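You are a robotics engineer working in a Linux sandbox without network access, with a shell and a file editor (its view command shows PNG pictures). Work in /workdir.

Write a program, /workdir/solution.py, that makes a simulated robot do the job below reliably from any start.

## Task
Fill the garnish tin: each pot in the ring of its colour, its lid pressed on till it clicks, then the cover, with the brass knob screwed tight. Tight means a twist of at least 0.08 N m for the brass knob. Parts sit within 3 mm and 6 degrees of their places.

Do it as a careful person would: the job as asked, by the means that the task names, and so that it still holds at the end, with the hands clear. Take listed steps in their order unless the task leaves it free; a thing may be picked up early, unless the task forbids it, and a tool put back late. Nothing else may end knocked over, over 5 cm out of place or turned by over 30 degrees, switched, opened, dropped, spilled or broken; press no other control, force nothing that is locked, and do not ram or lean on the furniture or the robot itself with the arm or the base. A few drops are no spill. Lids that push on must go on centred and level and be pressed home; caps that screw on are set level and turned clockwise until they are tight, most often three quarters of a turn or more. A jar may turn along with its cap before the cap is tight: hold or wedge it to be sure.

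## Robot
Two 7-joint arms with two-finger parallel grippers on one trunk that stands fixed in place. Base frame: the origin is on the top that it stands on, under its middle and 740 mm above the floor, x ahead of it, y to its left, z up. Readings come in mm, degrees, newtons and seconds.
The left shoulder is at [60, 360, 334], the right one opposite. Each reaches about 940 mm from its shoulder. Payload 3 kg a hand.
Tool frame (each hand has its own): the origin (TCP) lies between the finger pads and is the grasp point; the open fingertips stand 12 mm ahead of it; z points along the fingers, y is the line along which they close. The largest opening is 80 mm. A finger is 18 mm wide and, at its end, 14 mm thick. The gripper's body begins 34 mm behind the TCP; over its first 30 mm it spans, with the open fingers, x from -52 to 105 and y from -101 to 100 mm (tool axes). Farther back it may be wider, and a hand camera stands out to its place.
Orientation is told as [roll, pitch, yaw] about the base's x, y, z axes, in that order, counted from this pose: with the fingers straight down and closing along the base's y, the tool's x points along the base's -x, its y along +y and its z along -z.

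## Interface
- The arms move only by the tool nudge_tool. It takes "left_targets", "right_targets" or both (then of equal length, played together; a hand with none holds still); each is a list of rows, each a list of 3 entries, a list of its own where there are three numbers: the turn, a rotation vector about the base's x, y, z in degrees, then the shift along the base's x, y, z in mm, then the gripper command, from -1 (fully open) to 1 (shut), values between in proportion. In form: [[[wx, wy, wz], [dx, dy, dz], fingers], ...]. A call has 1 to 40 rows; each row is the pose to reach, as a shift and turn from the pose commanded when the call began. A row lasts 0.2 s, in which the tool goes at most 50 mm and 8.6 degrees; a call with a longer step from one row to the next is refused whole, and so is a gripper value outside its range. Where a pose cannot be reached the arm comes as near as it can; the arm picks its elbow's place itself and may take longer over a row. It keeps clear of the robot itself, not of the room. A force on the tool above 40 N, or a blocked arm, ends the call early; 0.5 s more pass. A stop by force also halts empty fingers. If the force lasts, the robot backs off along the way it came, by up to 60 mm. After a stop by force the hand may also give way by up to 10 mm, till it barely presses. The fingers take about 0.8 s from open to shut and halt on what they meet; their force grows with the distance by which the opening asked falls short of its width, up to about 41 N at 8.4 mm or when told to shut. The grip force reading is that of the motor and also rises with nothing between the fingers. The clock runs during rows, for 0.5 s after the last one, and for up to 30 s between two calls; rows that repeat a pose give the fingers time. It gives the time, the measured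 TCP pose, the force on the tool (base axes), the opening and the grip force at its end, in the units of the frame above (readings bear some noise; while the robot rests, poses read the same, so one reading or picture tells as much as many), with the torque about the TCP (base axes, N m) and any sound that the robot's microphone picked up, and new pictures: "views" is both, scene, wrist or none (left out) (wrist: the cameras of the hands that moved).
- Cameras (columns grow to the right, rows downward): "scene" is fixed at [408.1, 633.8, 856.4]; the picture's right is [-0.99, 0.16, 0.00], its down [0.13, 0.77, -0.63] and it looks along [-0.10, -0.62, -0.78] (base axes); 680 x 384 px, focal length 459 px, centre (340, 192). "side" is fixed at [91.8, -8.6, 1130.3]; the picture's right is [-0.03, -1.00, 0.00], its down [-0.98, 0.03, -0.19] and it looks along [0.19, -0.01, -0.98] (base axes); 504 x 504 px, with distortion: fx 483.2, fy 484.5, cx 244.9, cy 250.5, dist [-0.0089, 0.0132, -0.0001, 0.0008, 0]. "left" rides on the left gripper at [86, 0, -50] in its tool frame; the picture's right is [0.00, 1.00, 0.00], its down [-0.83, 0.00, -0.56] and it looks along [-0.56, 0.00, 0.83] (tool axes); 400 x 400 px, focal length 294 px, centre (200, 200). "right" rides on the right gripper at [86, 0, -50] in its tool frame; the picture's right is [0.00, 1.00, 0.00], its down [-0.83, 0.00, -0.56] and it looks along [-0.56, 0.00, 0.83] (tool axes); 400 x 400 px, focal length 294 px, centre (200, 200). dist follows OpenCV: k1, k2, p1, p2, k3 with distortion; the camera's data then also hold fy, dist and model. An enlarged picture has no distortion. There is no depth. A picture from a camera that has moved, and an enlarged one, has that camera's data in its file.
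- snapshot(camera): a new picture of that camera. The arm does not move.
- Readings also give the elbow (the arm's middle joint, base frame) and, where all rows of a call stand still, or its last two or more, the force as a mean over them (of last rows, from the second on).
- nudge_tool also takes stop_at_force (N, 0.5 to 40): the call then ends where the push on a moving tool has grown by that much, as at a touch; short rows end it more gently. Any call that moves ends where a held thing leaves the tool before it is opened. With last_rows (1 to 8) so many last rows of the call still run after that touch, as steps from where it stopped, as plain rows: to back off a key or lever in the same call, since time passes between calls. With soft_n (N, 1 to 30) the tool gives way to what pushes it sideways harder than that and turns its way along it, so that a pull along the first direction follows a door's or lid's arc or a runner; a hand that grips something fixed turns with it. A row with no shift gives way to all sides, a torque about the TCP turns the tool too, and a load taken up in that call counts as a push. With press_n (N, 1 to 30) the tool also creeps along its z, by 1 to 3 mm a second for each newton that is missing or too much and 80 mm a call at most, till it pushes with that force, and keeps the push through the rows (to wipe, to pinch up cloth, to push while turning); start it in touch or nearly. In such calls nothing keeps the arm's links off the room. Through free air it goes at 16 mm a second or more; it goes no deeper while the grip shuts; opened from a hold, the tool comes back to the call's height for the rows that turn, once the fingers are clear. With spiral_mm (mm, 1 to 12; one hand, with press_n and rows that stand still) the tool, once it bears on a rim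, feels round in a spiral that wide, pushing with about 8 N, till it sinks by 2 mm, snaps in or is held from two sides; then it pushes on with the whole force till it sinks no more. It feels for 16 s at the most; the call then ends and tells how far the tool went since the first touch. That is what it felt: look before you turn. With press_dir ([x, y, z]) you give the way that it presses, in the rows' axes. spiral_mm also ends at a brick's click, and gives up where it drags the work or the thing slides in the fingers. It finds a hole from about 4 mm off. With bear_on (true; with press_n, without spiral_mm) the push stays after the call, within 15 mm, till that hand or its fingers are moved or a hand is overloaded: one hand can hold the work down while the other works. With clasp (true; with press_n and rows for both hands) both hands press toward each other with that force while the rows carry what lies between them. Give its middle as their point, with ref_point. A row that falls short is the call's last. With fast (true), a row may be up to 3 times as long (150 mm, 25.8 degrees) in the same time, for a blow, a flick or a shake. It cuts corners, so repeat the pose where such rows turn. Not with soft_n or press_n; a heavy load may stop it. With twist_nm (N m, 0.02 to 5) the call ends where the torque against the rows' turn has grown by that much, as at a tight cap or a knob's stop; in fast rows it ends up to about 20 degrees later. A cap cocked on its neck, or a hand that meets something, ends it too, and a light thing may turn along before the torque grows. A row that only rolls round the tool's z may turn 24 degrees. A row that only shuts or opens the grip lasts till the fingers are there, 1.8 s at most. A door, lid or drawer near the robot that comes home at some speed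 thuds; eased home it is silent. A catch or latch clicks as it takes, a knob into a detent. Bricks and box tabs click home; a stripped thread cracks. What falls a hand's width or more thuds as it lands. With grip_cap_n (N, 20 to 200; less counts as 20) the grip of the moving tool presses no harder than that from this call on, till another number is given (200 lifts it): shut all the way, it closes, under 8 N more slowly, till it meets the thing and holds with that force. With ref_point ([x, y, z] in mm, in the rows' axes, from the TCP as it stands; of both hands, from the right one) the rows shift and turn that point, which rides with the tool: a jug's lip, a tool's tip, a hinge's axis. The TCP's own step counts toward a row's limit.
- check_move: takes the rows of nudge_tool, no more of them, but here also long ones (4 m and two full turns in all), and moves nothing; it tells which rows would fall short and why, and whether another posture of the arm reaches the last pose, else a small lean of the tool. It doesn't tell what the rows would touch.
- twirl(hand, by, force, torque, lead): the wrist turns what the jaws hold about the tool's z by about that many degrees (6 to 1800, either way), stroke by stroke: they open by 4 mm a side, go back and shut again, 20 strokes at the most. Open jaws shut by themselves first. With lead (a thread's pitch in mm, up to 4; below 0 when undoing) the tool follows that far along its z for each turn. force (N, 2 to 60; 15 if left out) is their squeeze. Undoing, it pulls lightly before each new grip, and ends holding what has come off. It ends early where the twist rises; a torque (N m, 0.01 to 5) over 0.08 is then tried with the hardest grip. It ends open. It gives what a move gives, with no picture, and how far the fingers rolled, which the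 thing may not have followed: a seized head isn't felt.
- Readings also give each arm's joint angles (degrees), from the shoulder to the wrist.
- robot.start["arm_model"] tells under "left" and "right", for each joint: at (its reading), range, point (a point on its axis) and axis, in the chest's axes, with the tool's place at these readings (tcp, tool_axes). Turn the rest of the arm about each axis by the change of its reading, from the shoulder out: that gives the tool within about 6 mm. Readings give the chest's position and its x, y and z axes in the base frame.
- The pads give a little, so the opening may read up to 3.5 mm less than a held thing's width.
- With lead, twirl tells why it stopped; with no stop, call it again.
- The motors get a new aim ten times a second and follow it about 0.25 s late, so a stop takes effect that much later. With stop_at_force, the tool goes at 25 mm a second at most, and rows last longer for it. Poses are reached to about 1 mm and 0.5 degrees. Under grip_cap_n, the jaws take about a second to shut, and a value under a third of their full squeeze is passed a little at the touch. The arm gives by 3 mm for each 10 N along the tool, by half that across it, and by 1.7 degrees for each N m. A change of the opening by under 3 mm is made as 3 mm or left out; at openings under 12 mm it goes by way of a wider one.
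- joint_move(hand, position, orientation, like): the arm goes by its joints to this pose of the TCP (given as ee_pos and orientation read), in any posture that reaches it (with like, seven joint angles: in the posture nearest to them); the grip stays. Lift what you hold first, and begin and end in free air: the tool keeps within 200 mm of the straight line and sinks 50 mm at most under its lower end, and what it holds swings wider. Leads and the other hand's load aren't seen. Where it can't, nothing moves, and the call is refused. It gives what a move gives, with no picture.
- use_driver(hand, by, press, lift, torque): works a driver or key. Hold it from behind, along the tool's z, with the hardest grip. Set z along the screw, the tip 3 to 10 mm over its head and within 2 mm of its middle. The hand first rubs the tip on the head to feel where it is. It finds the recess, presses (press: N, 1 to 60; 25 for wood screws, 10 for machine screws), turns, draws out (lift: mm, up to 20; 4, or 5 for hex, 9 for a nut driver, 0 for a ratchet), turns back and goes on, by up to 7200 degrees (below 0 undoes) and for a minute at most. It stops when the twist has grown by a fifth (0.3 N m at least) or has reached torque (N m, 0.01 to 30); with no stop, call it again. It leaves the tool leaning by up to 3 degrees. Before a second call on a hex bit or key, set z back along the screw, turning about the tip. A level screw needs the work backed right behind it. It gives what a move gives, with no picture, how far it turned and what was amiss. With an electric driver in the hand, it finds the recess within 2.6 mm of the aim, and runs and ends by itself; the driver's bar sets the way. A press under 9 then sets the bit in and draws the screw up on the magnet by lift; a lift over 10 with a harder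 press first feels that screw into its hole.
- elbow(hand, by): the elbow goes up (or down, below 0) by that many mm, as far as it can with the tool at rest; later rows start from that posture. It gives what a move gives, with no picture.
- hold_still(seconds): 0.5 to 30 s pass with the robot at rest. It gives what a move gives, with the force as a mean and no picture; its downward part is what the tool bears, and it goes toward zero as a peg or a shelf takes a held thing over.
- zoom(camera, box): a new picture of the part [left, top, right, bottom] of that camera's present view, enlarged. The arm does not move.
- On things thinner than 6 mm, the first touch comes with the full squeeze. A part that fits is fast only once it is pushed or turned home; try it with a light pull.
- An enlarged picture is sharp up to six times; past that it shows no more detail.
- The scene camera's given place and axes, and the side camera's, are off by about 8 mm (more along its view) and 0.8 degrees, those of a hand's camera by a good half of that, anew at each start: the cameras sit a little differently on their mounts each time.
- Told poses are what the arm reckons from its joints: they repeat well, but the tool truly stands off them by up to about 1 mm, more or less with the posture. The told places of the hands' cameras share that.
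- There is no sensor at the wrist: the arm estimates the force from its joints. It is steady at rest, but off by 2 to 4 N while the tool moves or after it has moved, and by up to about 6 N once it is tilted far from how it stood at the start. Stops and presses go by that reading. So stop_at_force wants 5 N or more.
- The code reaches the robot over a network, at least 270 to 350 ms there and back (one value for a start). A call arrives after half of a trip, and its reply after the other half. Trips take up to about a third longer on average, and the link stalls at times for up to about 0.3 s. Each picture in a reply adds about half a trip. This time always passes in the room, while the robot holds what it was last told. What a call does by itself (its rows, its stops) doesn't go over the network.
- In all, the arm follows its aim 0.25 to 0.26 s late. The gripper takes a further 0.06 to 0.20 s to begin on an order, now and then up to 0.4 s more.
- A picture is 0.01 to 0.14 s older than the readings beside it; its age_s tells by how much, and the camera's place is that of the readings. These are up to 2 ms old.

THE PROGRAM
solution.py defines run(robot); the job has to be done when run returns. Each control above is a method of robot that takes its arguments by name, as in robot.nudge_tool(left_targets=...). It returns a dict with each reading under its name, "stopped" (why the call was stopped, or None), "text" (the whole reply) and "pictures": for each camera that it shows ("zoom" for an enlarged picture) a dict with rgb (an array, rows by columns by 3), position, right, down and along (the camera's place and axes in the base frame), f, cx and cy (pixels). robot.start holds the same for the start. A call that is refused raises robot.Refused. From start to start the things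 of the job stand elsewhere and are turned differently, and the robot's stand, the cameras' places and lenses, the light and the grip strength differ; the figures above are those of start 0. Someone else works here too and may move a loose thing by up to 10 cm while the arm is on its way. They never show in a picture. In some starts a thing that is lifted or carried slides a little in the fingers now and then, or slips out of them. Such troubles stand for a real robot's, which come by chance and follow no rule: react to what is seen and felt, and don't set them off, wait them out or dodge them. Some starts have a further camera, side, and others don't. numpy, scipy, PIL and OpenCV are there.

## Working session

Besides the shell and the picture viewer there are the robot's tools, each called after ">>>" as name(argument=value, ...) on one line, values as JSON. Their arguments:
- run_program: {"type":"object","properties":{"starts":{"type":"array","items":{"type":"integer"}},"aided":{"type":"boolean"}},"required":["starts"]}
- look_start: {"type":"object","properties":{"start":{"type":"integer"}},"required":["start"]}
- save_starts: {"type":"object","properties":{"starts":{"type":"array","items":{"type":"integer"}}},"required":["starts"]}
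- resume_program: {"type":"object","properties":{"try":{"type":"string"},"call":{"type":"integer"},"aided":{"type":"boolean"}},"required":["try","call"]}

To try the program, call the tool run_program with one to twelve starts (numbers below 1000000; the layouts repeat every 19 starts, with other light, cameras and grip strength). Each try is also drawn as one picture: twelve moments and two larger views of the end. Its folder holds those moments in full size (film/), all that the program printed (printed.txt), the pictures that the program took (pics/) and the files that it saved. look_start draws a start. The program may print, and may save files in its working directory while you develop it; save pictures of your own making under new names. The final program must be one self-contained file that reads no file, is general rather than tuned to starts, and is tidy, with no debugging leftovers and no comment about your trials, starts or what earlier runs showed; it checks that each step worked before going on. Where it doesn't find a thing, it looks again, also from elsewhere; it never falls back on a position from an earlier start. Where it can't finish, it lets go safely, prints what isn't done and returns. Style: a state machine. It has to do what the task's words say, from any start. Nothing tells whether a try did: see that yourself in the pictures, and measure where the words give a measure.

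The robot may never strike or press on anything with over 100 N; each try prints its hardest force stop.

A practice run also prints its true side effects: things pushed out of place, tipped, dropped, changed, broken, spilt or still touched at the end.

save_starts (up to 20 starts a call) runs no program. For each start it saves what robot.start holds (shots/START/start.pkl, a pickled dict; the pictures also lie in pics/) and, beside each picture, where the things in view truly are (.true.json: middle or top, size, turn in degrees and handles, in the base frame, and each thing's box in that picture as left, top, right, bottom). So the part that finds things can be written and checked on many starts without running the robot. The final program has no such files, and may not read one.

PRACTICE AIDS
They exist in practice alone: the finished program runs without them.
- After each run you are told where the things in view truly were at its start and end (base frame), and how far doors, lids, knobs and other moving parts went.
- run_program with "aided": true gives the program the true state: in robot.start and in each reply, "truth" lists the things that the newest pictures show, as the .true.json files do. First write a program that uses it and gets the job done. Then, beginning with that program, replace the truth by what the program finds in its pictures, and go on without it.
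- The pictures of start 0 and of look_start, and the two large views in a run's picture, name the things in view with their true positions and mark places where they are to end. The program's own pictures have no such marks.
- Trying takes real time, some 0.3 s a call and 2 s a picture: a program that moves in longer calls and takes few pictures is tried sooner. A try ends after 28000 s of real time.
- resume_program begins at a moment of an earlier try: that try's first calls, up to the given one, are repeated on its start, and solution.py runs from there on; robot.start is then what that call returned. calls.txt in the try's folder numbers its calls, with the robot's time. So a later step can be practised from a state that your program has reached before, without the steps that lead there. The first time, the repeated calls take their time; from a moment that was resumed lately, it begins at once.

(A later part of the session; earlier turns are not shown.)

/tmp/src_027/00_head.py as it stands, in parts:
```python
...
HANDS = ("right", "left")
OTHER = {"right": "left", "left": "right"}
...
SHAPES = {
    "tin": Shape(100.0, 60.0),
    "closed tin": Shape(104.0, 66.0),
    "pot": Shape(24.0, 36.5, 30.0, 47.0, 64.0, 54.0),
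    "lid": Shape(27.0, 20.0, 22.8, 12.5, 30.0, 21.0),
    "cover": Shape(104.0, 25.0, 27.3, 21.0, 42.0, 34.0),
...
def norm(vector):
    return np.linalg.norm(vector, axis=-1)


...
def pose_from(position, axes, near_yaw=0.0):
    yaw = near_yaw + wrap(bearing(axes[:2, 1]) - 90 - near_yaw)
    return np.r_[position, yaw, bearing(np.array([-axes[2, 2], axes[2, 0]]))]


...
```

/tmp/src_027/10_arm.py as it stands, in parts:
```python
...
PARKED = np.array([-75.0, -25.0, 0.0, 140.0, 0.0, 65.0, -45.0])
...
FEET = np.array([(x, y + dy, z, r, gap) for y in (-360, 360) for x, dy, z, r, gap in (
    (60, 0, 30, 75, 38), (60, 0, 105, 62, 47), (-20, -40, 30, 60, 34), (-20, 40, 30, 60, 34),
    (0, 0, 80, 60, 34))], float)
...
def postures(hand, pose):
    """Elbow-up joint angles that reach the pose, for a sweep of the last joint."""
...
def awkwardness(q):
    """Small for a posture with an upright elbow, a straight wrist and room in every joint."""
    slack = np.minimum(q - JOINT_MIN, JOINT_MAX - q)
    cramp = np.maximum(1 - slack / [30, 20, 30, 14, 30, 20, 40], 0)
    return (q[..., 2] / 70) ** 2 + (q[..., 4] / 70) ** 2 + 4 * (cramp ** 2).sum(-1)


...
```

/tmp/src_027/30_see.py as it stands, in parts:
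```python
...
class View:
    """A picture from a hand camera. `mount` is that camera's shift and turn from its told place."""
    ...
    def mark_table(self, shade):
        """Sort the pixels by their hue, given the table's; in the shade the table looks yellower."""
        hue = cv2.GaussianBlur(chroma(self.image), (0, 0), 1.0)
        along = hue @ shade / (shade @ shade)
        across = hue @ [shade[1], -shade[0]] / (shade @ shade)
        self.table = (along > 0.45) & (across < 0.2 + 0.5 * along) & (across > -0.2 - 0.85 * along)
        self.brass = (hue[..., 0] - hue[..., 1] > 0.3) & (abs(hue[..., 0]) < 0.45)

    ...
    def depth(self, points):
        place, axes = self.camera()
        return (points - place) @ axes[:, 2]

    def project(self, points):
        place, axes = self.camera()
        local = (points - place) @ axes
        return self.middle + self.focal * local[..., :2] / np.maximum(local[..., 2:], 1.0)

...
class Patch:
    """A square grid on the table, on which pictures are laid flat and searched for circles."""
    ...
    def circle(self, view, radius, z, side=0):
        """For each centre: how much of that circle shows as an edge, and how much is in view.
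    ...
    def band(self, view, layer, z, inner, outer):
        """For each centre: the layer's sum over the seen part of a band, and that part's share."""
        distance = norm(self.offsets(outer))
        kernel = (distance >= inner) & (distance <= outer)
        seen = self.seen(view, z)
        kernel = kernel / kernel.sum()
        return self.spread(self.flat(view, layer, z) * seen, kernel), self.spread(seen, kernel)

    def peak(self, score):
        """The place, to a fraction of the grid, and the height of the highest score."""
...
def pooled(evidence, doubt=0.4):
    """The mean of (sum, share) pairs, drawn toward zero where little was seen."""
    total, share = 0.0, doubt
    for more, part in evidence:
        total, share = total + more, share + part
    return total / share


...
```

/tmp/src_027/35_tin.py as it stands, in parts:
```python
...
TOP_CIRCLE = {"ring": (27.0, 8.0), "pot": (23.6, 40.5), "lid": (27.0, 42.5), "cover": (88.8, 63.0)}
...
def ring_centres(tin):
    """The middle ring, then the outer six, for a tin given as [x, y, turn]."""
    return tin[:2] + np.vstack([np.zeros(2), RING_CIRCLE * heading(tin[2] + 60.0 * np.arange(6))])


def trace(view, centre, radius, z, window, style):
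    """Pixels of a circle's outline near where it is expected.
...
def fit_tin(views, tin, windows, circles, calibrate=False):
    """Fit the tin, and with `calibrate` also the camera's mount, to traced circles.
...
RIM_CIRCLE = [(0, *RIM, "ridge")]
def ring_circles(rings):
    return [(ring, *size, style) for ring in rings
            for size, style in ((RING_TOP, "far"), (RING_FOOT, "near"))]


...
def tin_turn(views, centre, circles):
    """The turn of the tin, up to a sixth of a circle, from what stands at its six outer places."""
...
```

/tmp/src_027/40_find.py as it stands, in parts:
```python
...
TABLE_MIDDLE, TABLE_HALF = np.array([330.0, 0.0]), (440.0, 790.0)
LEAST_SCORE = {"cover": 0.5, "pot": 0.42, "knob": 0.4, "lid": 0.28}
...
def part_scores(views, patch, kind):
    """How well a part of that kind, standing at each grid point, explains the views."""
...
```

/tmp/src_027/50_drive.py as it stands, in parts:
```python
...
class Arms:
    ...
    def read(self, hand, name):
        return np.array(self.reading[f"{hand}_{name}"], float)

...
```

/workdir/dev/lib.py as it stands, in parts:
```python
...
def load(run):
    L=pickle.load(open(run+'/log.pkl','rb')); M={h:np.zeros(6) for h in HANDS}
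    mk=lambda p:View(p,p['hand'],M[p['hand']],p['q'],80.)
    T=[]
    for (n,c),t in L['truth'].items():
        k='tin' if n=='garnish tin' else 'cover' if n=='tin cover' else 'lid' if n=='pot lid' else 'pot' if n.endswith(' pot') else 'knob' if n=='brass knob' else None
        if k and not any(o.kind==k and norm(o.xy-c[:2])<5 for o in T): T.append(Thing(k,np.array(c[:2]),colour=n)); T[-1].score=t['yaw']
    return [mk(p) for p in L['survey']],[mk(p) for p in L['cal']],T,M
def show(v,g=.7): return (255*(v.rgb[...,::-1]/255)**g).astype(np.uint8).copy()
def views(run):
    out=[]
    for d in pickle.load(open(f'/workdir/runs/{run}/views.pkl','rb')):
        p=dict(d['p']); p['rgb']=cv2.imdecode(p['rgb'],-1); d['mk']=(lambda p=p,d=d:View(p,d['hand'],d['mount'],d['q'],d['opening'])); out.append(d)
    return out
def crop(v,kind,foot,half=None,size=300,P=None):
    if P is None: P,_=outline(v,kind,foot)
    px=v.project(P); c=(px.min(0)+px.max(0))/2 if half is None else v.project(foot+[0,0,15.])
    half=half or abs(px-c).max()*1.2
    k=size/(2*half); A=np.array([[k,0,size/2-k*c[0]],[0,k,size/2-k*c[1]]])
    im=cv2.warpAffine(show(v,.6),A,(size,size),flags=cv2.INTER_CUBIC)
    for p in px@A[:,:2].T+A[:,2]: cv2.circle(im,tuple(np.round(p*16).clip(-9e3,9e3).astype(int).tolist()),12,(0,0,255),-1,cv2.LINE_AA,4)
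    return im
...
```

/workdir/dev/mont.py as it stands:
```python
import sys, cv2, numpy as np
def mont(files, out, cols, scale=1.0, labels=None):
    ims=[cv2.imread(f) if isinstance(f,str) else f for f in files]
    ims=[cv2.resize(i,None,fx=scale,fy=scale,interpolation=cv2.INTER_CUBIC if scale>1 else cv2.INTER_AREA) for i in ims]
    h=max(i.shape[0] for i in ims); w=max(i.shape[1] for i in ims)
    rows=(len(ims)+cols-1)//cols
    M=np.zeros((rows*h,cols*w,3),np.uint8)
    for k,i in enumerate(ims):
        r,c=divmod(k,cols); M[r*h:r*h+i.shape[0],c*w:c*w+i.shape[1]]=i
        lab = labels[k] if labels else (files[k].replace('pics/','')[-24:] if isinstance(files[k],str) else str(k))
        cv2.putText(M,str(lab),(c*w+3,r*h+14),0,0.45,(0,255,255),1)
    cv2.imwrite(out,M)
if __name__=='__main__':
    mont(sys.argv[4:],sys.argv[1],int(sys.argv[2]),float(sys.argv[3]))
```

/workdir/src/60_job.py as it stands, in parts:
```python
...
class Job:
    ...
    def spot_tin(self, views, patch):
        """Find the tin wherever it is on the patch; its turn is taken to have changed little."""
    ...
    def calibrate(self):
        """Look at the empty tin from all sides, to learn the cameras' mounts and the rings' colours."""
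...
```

View /workdir/view/a.png

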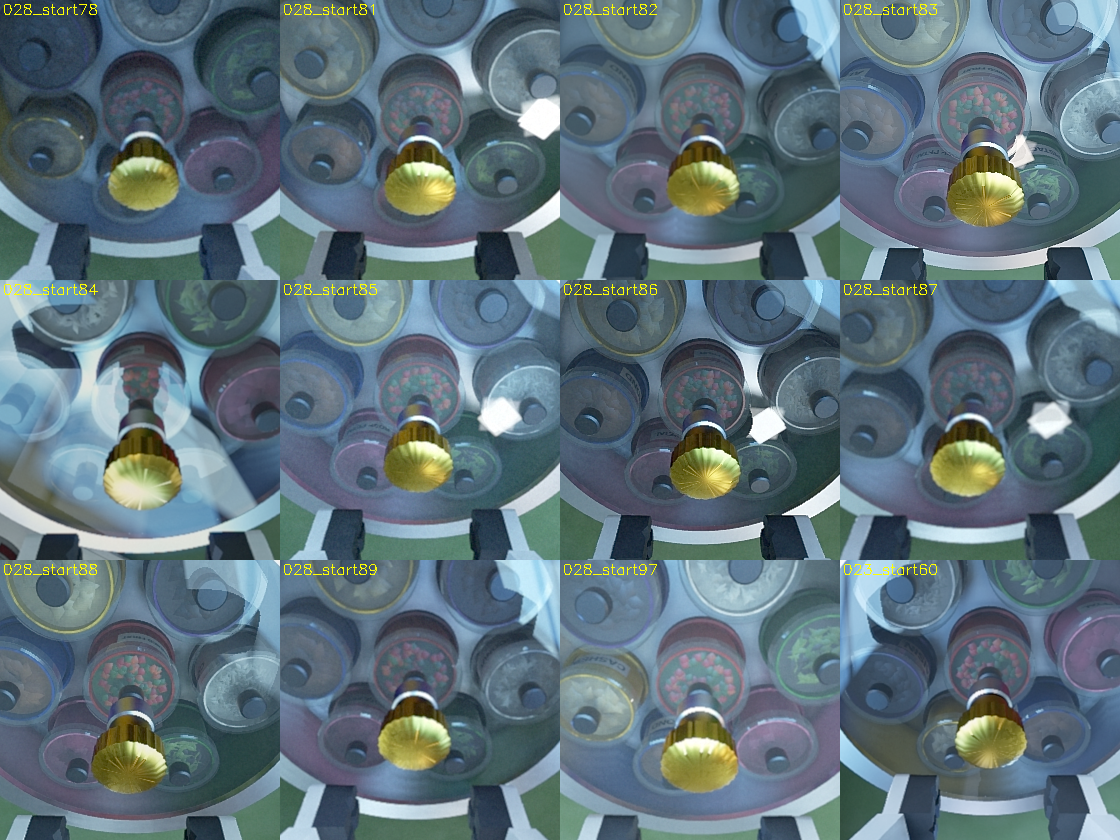

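View /workdir/runs/028_start87/film.png

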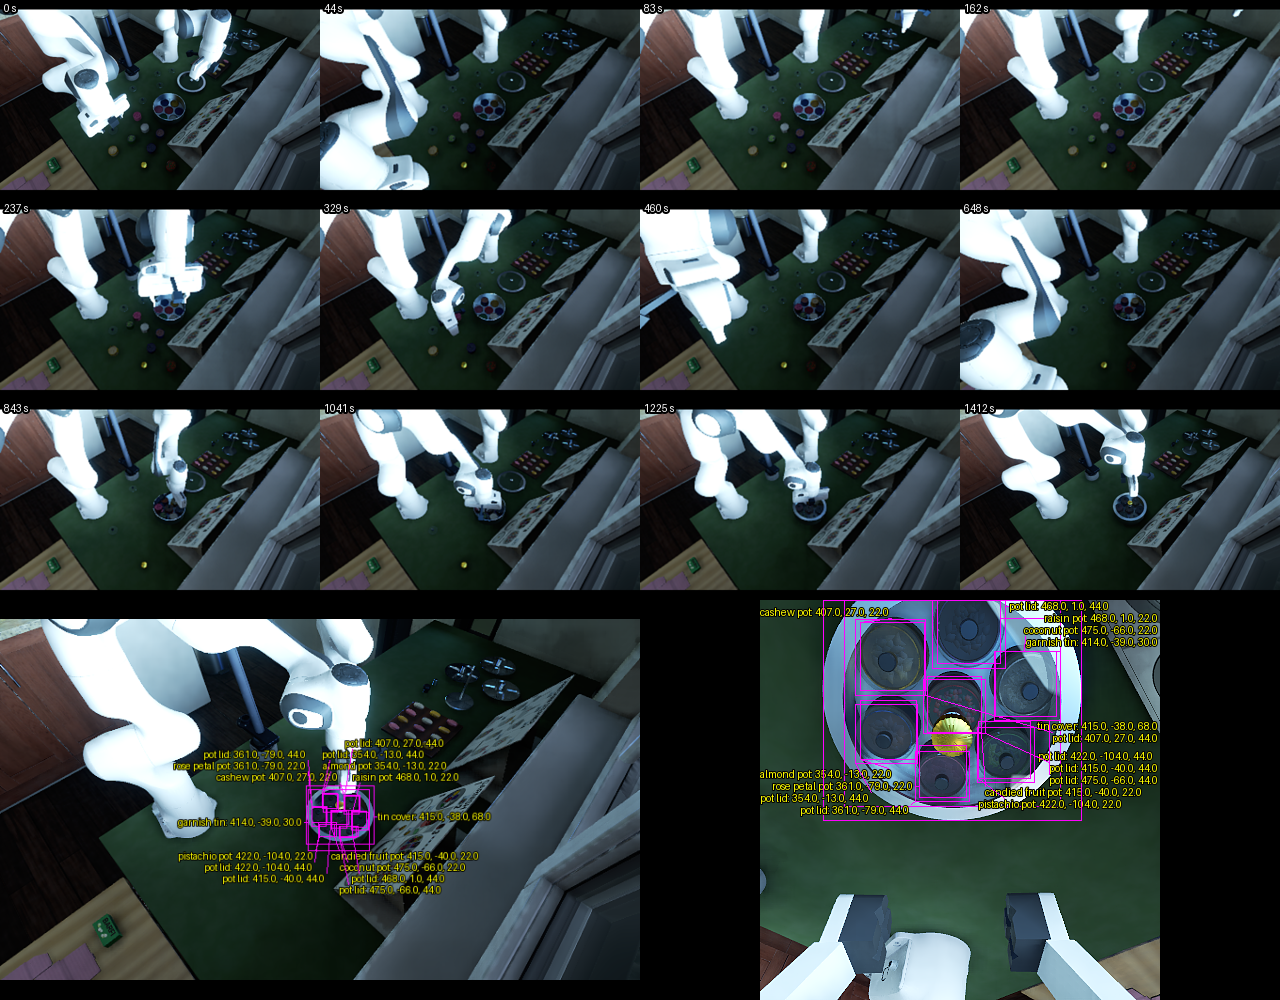

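```bash
cd /workdir; export OMP_NUM_THREADS=1; cat > dev/t57.py <<'P'
exec(open('/workdir/dev/lib.py').read())
d='/workdir/runs/028_start87'; M={h:np.zeros(6) for h in HANDS}; V=[]
CAM=np.array([86.,0,-50])
for f in sorted(glob.glob(d+'/pics/*.json'),key=lambda p:int(os.path.basename(p).split('_')[0])):
    n=int(os.path.basename(f).split('_')[0]); hand=f.split('_')[-1][:-5]
    if n==0 or hand not in HANDS: continue
    p=json.load(open(f)); p['rgb']=cv2.imread(f[:-4]+'png')[...,::-1]
    A=np.stack([p['right'],p['down'],p['along']],1)@np.array([[0,1,0],[-.83,0,-.56],[-.56,0,.83]])
    pose=pose_from(p['position']-A@CAM,A); q=postures(hand,pose); q=q[awkwardness(q).argmin()] if len(q) else PARKED
    V.append((n,pose,View(p,hand,M[hand],{hand:q,OTHER[hand]:PARKED},80.)))
G=[]; 
for n,pose,v in V:
    hi=pose[2]>350
    if hi and (not G or n-G[-1][-1][0]>25): G.append([])
    if hi: G[-1].append((n,v))
print([(g[0][0],g[-1][0],len(g)) for g in G])
cal=[v for n,pose,v in V if G[0][-1][0]<n<G[0][-1][0]+24 and 140<pose[2]<300 and norm(pose[:2]-[411,-39])<80]
for h in HANDS: print(h,calibrate([v for v in cal if v.hand==h],np.array([411.,-39])))
xy=np.array([648.,-287]); ims=[]
for k,g in enumerate(G):
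    vs=[v for n,v in g]+(cal if k==0 else []); mark_table(vs); patch=Patch(xy,70.,2.); near=norm(patch.xy-xy)<6
    circ=pooled(patch.circle(v,23.6,36.5) for v in vs); tab=pooled((patch.band(v,v.table,5.,34,46) for v in vs),.02); s=part_scores(vs,patch,'pot')
    print('survey',k,'score',s[near].max().round(2),'circle',circ[near].max().round(2),'table',tab[near].mean().round(2))
    c=np.r_[xy,18]; seen=[v for v in vs if (abs(v.project(c)-200)<190).all() and v.depth(c)>50]; row=[]
    for v in sorted(seen,key=lambda v:v.depth(c))[:7]: row.append(crop(v,'pot',c,size=160,P=np.array([c+[60,60,20],c-[60,60,20],c+[60,-60,20],c-[60,-60,20]])))
    ims.append(np.hstack((row+[np.zeros((160,160,3),np.uint8)]*7)[:7]))
cv2.imwrite('/workdir/view/a.png',np.vstack(ims))
P
python3 dev/t57.py
```

```text
[(9, 55, 18), (259, 339, 36)]
right (array([409.17, -37.84,  41.72]), np.float64(0.6977272727272728))
left (array([411.13, -39.32,  36.96]), np.float64(0.9072494669509595))
survey 0 score 0.08 circle 0.08 table 0.62
survey 1 score 0.11 circle 0.11 table 0.63
```

View /workdir/view/a.png

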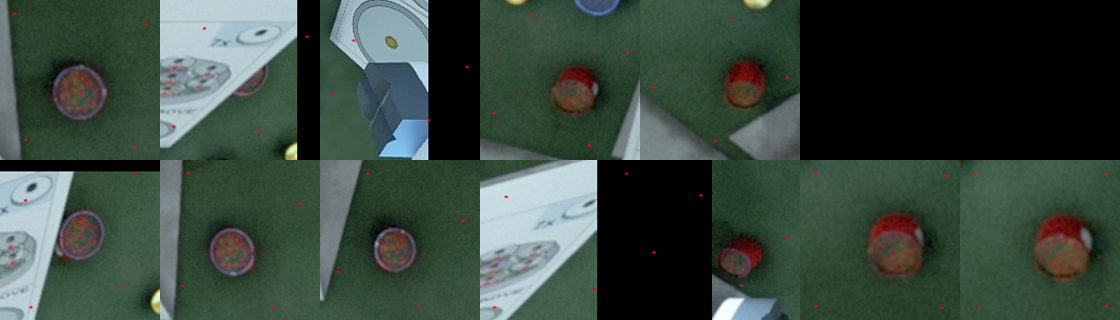

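```bash
cd /workdir; export OMP_NUM_THREADS=1; python3 - <<'P'
s=open('dev/t57.py').read()
s=s.replace("for h in HANDS: print(h,calibrate([v for v in cal if v.hand==h],np.array([411.,-39])))",
"print([(n,v.hand[0],pose[:4].round().tolist()) for n,pose,v in V if 55<n<95])\nfor h in HANDS: print(h,calibrate([v for v in cal if v.hand==h],spot_tin([v for n,v in G[0]],Patch(TABLE_MIDDLE,TABLE_HALF,4.),'ring')[0]),M[h])")
s=s.replace("n-G[-1][-1][0]>25)","n-G[-1][-1][0]>25 or len(G[-1])==18)").replace("<6\n","<25\n").replace("print('survey',k,","print('survey',k,patch.peak(s)[0].round(),")
open('dev/t57.py','w').write(s)
P
python3 dev/t57.py
```

```text
[(9, 55, 18), (259, 297, 18), (301, 339, 18)]
[(60, 'l', [428.0, -38.0, 151.0, -170.0]), (63, 'l', [408.0, 18.0, 232.0, -90.0]), (65, 'l', [398.0, -25.0, 152.0, -60.0]), (68, 'l', [390.0, -49.0, 151.0, 20.0]), (76, 'r', [431.0, -43.0, 152.0, 170.0]), (78, 'r', [411.0, -100.0, 231.0, 90.0]), (80, 'r', [401.0, -57.0, 151.0, 60.0]), (83, 'r', [393.0, -33.0, 151.0, -20.0]), (91, 'l', [393.0, -333.0, 111.0, 15.0]), (94, 'l', [392.0, -333.0, 65.0, 15.0])]
right (array([409.12, -37.77,  41.89]), np.float64(0.6928327645051194)) [-5.79  3.08  1.62  0.16  2.74 -3.41]
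left (array([411.13, -39.32,  36.96]), np.float64(0.9109333333333334)) [-2.43  0.99 10.43 -0.22 -0.04  0.14]
survey 0 [ 579. -251.] score 0.11 circle 0.11 table 0.62
survey 1 [ 650. -274.] score 0.16 circle 0.16 table 0.59
survey 2 [ 635. -270.] score 0.16 circle 0.16 table 0.63
```

```bash
cd /workdir; export OMP_NUM_THREADS=1; cat > dev/t58.py <<'P'
exec(open('/workdir/dev/lib.py').read())
C={}
for run in sorted(glob.glob('/workdir/runs/02[03-7]_start*')+glob.glob('/workdir/runs/018_start*')):
    if not os.path.exists(run+'/views.pkl'): continue
    name=run.split('/')[-1]; L=[l for l in open(run+'/log.txt') if l.startswith('      calibrate')][:2]
    R=[np.array(re.findall(r'-?\d+\.?\d*',l),float) for l in L]
    V=pickle.load(open(run+'/views.pkl','rb')); M={d['hand']:d['mount'] for d in V}
    cal=[d for d in V if d['state']=='calibrate'][:8]; first={d['hand']:None for d in cal}
    if len(R)<2: continue
    for h,r in zip(first,R): C[name,h]=dict(guess=r[:2],views=[{k:d[k] for k in('p','hand','q','opening')} for d in cal if d['hand']==h])
    dt=(R[0][4]-R[1][4]+30)%60-30
    print(name,'dturn %.1f'%dt,'share',R[0][5],R[1][5],'rot',[round(float(norm(M[h][3:])),1) for h in first],'<<<'*int(abs(dt)>1.2 or min(R[0][5],R[1][5])<.75))
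pickle.dump(C,open('/tmp/cal.pkl','wb'))
P
python3 dev/t58.py > /tmp/a.txt; wc -l /tmp/a.txt; grep '<<<' /tmp/a.txt; awk '{print $3}' /tmp/a.txt | sort -n | tr '\n' ' '; echo; grep -o 'rot.*\]' /tmp/a.txt | tr -d 'rot[],' | tr ' ' '\n' | sort -n | tail -n 8 | tr '\n' ' '
```

```text
61 /tmp/a.txt
018_start41 dturn 1.1 share 0.75 0.68 rot [0.3, 0.3] <<<
018_start42 dturn -0.0 share 0.88 0.68 rot [0.5, 0.6] <<<
018_start47 dturn 0.4 share 0.86 0.71 rot [0.1, 0.2] <<<
020_start50 dturn 0.3 share 0.72 0.74 rot [0.5, 0.6] <<<
020_start53 dturn -0.6 share 0.86 0.61 rot [0.4, 0.5] <<<
020_start55 dturn 0.6 share 0.68 0.86 rot [0.6, 0.7] <<<
023_start58 dturn 0.0 share 0.63 0.85 rot [0.3, 0.2] <<<
024_start12 dturn 0.3 share 0.64 0.88 rot [0.4, 0.2] <<<
025_start61 dturn -0.1 share 0.7 0.83 rot [0.4, 0.7] <<<
025_start67 dturn -0.3 share 0.87 0.66 rot [0.4, 0.5] <<<
025_start71 dturn 0.3 share 0.81 0.68 rot [0.3, 0.3] <<<
026_start1 dturn 0.2 share 0.74 0.78 rot [0.3, 0.5] <<<
026_start12 dturn 0.9 share 0.64 0.86 rot [0.7, 0.4] <<<
027_start73 dturn 0.0 share 0.82 0.71 rot [0.6, 0.4] <<<
027_start74 dturn 0.1 share 0.77 0.74 rot [0.5, 0.6] <<<
027_start77 dturn -0.6 share 0.77 0.72 rot [0.5, 0.4] <<<
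027_start78 dturn 0.3 share 0.83 0.66 rot [0.3, 0.3] <<<
027_start95 dturn 0.3 share 0.79 0.65 rot [0.7, 0.4] <<<
-0.8 -0.8 -0.6 -0.6 -0.6 -0.3 -0.3 -0.3 -0.3 -0.3 -0.3 -0.2 -0.2 -0.2 -0.2 -0.1 -0.1 -0.1 -0.0 -0.0 0.0 0.0 0.0 0.0 0.1 0.1 0.1 0.1 0.2 0.2 0.2 0.2 0.2 0.3 0.3 0.3 0.3 0.3 0.3 0.3 0.4 0.4 0.4 0.4 0.4 0.4 0.5 0.5 0.5 0.6 0.6 0.6 0.6 0.6 0.7 0.8 0.8 0.9 0.9 0.9 1.1 
0.8 0.9 0.9 1.0 1.0 1.0 1.1 1.3 
```

```bash
cd /workdir; export OMP_NUM_THREADS=1; cat > dev/t59.py <<'P'
exec(open('/workdir/dev/t57.py').read().split("print([(n,v.hand")[0])
vs=[v for v in cal if v.hand=='right']; rng=np.random.default_rng(1)
for k in range(6):
    M['right'][:]=0; g=np.array([411.,-39])+rng.normal(0,3,2)
    tin,s=fit_tin(vs,np.r_[g,0.],(14.,8.,4.),RIM_CIRCLE,True); m1=M['right'].copy()
    tin[2]=t=tin_turn(vs,tin[:2],[TOP_CIRCLE['ring']]); tin,s2=fit_tin(vs,tin,(3.,2.,1.2),RIM_CIRCLE+ring_circles(range(7)),True)
    print(g.round(),'rim',m1,round(s,2),'turn',t,'final',tin,M['right'],round(s2,2))
ims=[]
for v in vs:
    im=show(v,.6)
    for ring,r,z,st in RIM_CIRCLE+ring_circles(range(7)):
        for p in trace(v,ring_centres(tin)[ring],r,z,1.2,st): cv2.circle(im,tuple(np.round(p*16).astype(int).tolist()),10,(0,0,255),-1,cv2.LINE_AA,4)
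    ims.append(im)
cv2.imwrite('/workdir/view/a.png',np.vstack([np.hstack(ims[:2]),np.hstack(ims[2:])]))
M['right'][:]=0; calibrate([v for v in cal if v.hand=='left'],np.array([411.,-39])); xy=np.array([648.,-287])
for k,g in enumerate(G):
    w=[v for n,v in g]+(cal if k==0 else []); mark_table(w); patch=Patch(xy,40.,2.); print('survey',k,'right mount 0:',patch.peak(part_scores(w,patch,'pot')))
P
python3 dev/t59.py
```

```text
[(9, 55, 18), (259, 297, 18), (301, 339, 18)]
[412. -37.] rim [-3.25  2.93  1.34  0.21  2.09 -2.32] 0.9 turn 41.0 final [409.11 -37.78  41.87] [-5.83  3.1   1.63  0.16  2.75 -3.39] 0.69
[412. -43.] rim [-3.14  2.92  1.34  0.21  2.06 -2.29] 0.9 turn 40.0 final [409.14 -37.83  41.76] [-5.59  3.07  1.6   0.17  2.69 -3.29] 0.7
[414. -38.] rim [-3.23  2.92  1.34  0.21  2.08 -2.32] 0.89 turn 40.0 final [409.13 -37.83  41.77] [-5.61  3.12  1.6   0.18  2.69 -3.3 ] 0.69
[409. -37.] rim [-3.15  2.88  1.33  0.2   2.06 -2.3 ] 0.9 turn 40.0 final [409.18 -37.89  41.64] [-5.3   3.03  1.55  0.17  2.62 -3.2 ] 0.7
[412. -38.] rim [-3.29  2.96  1.35  0.21  2.1  -2.34] 0.89 turn 41.0 final [409.11 -37.77  41.9 ] [-5.85  3.1   1.64  0.16  2.76 -3.41] 0.71
[411. -37.] rim [-3.37  2.99  1.36  0.22  2.12 -2.36] 0.88 turn 41.0 final [409.1  -37.77  41.95] [-5.93  3.14  1.64  0.17  2.78 -3.44] 0.7Traceback (most recent call last):
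  File "/workdir/dev/t59.py", line 14, in <module>
    cv2.imwrite('/workdir/view/a.png',np.vstack([np.hstack(ims[:2]),np.hstack(ims[2:])]))
                                                                    ~~~~~~~~~^^^^^^^^^
    return _nx.concatenate(arrs, 1, dtype=dtype, casting=casting)
           ~~~~~~~~~~~~~~~^^^^^^^^^^^^^^^^^^^^^^^^^^^^^^^^^^^^^^^
ValueError: need at least one array to concatenate
```

View /workdir/view/a.png

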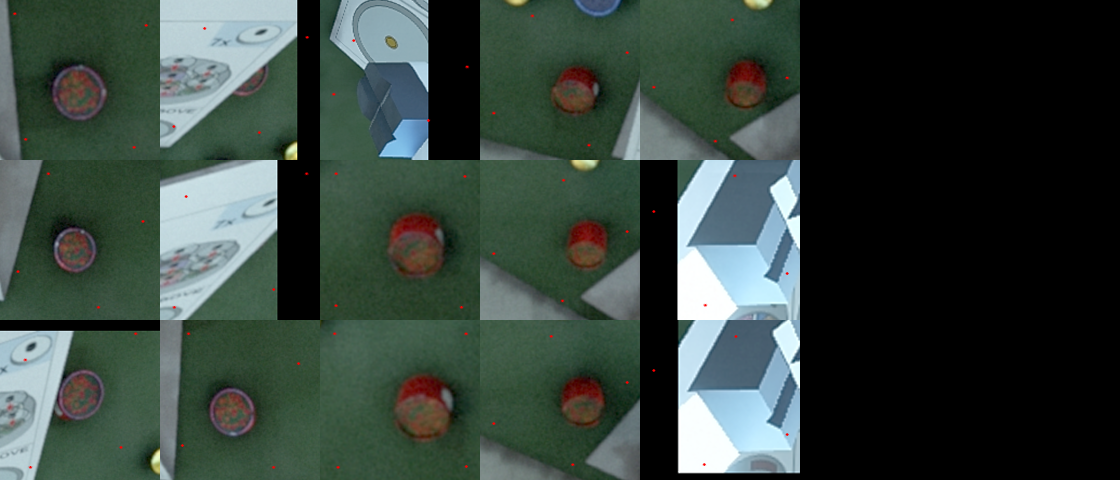

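```bash
cd /workdir; export OMP_NUM_THREADS=1; sed -i 's/\[0\]+24 and/[0]+30 and/' dev/t57.py; sed -i 's/^    c=np.r_\[xy,18\]; seen/    for v in vs:\n        e,sh=patch.circle(v,23.6,36.5); i=np.unravel_index(s.argmax(),s.shape)\n        if sh[i]>.1: print("    ",v.hand,v.camera()[0].round(),round(float(e[i]),2),round(float(sh[i]),2))\n&/' dev/t57.py; python3 dev/t57.py | tail -n +3
```

```text
right (array([410.9 , -39.62,  37.12]), np.float64(0.6793179317931793)) [4.39 1.42 0.52 0.16 0.09 0.53]
left (array([411.13, -39.32,  36.96]), np.float64(0.9044823906083245)) [-2.41  1.   10.43 -0.22 -0.05  0.14]
survey 0 [ 647. -288.] score 0.34 circle 0.34 table 0.6
     right [ 349. -575.  435.] 0.35 1.0
     right [ 359. -252.  435.] 0.45 1.0
     right [671. -75. 450.] 0.16 1.0
     right [ 670. -335.  449.] 0.54 1.0
survey 1 [ 646. -288.] score 0.34 circle 0.34 table 0.56
     right [ 298. -556.  435.] 0.41 1.0
     right [ 395. -250.  434.] 0.39 1.0
     right [698. -58. 450.] 0.07 1.0
     right [ 662. -294.  450.] 0.64 1.0
survey 2 [ 646. -288.] score 0.43 circle 0.43 table 0.63
     right [ 367. -513.  435.] 0.36 1.0
     right [ 347. -198.  434.] 0.41 1.0
     right [ 650. -134.  450.] 0.6 1.0
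     right [ 651. -341.  450.] 0.64 1.0
     right [ 598. -662.  440.] 0.29 1.0
```

```bash
cd /workdir; export OMP_NUM_THREADS=1; cat > dev/t60.py <<'P'
exec(open('/workdir/dev/lib.py').read())
runs=sorted(glob.glob('/workdir/runs/02[57]_start*'))
for run in [r for r in runs if os.path.exists(r+'/views.pkl')][int(sys.argv[1])::2][:7]:
    name=run.split('/')[-1]; V=views(name); vs=[d['mk']() for d in V[:18] if d['state']=='survey']; mark_table(vs)
    tin,F=pickle.load(open(sorted(glob.glob(run+'/world*'),key=lambda p:int(re.findall(r'\d+',p)[-1]))[0],'rb'))[:2]
    patch=Patch(TABLE_MIDDLE,TABLE_HALF,2.); out=name
    for kind in LEAST_SCORE:
        s=part_scores(vs,patch,kind); r=SHAPES[kind].radius
        true=min(s[norm(patch.xy-f[1])<6].max() for f in F if f[0]==kind)
        for xy,size in [(b[:2],b[3]) for b in FEET]+[(np.zeros(2),42.),(tin[:2],100.)]+[(f[1],SHAPES[f[0]].radius) for f in F]: s[norm(patch.xy-xy)<size+r-5]=0
        out+=f' | {kind} true {true:.2f} false {s.max():.2f}'
    print(out,flush=True)
P
timeout 200 python3 dev/t60.py 0 > /tmp/a.txt & timeout 200 python3 dev/t60.py 1 > /tmp/b.txt; wait; cat /tmp/a.txt /tmp/b.txt
```

```text
025_start61 | cover true 0.81 false 0.14 | pot true 0.62 false 0.33 | knob true 0.71 false 0.21 | lid true 0.43 false 0.30
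025_start63 | cover true 0.84 false 0.19 | pot true 0.59 false 0.32 | knob true 0.73 false 0.17 | lid true 0.46 false 0.31
025_start66 | cover true 0.86 false 0.13 | pot true 0.48 false 0.24 | knob true 0.78 false 0.18 | lid true 0.39 false 0.30
025_start68 | cover true 0.87 false 0.15 | pot true 0.49 false 0.33 | knob true 0.85 false 0.19 | lid true 0.45 false 0.30
025_start70 | cover true 0.83 false 0.17 | pot true 0.55 false 0.29 | knob true 0.77 false 0.12 | lid true 0.44 false 0.27
025_start72 | cover true 0.82 false 0.18 | pot true 0.55 false 0.30 | knob true 0.79 false 0.13 | lid true 0.46 false 0.25
027_start74 | cover true 0.84 false 0.15 | pot true 0.61 false 0.33 | knob true 0.75 false 0.19 | lid true 0.53 false 0.29
025_start62 | cover true 0.79 false 0.13 | pot true 0.63 false 0.34 | knob true 0.72 false 0.16 | lid true 0.46 false 0.26
025_start65 | cover true 0.77 false 0.18 | pot true 0.60 false 0.30 | knob true 0.66 false 0.14 | lid true 0.43 false 0.32
025_start67 | cover true 0.78 false 0.15 | pot true 0.56 false 0.30 | knob true 0.70 false 0.18 | lid true 0.48 false 0.30
025_start69 | cover true 0.81 false 0.17 | pot true 0.51 false 0.31 | knob true 0.49 false 0.17 | lid true 0.45 false 0.32
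025_start71 | cover true 0.78 false 0.13 | pot true 0.64 false 0.27 | knob true 0.71 false 0.17 | lid true 0.40 false 0.28
027_start73 | cover true 0.85 false 0.15 | pot true 0.59 false 0.31 | knob true 0.73 false 0.30 | lid true 0.44 false 0.34
027_start75 | cover true 0.82 false 0.14 | pot true 0.62 false 0.28 | knob true 0.78 false 0.19 | lid true 0.48 false 0.25
```

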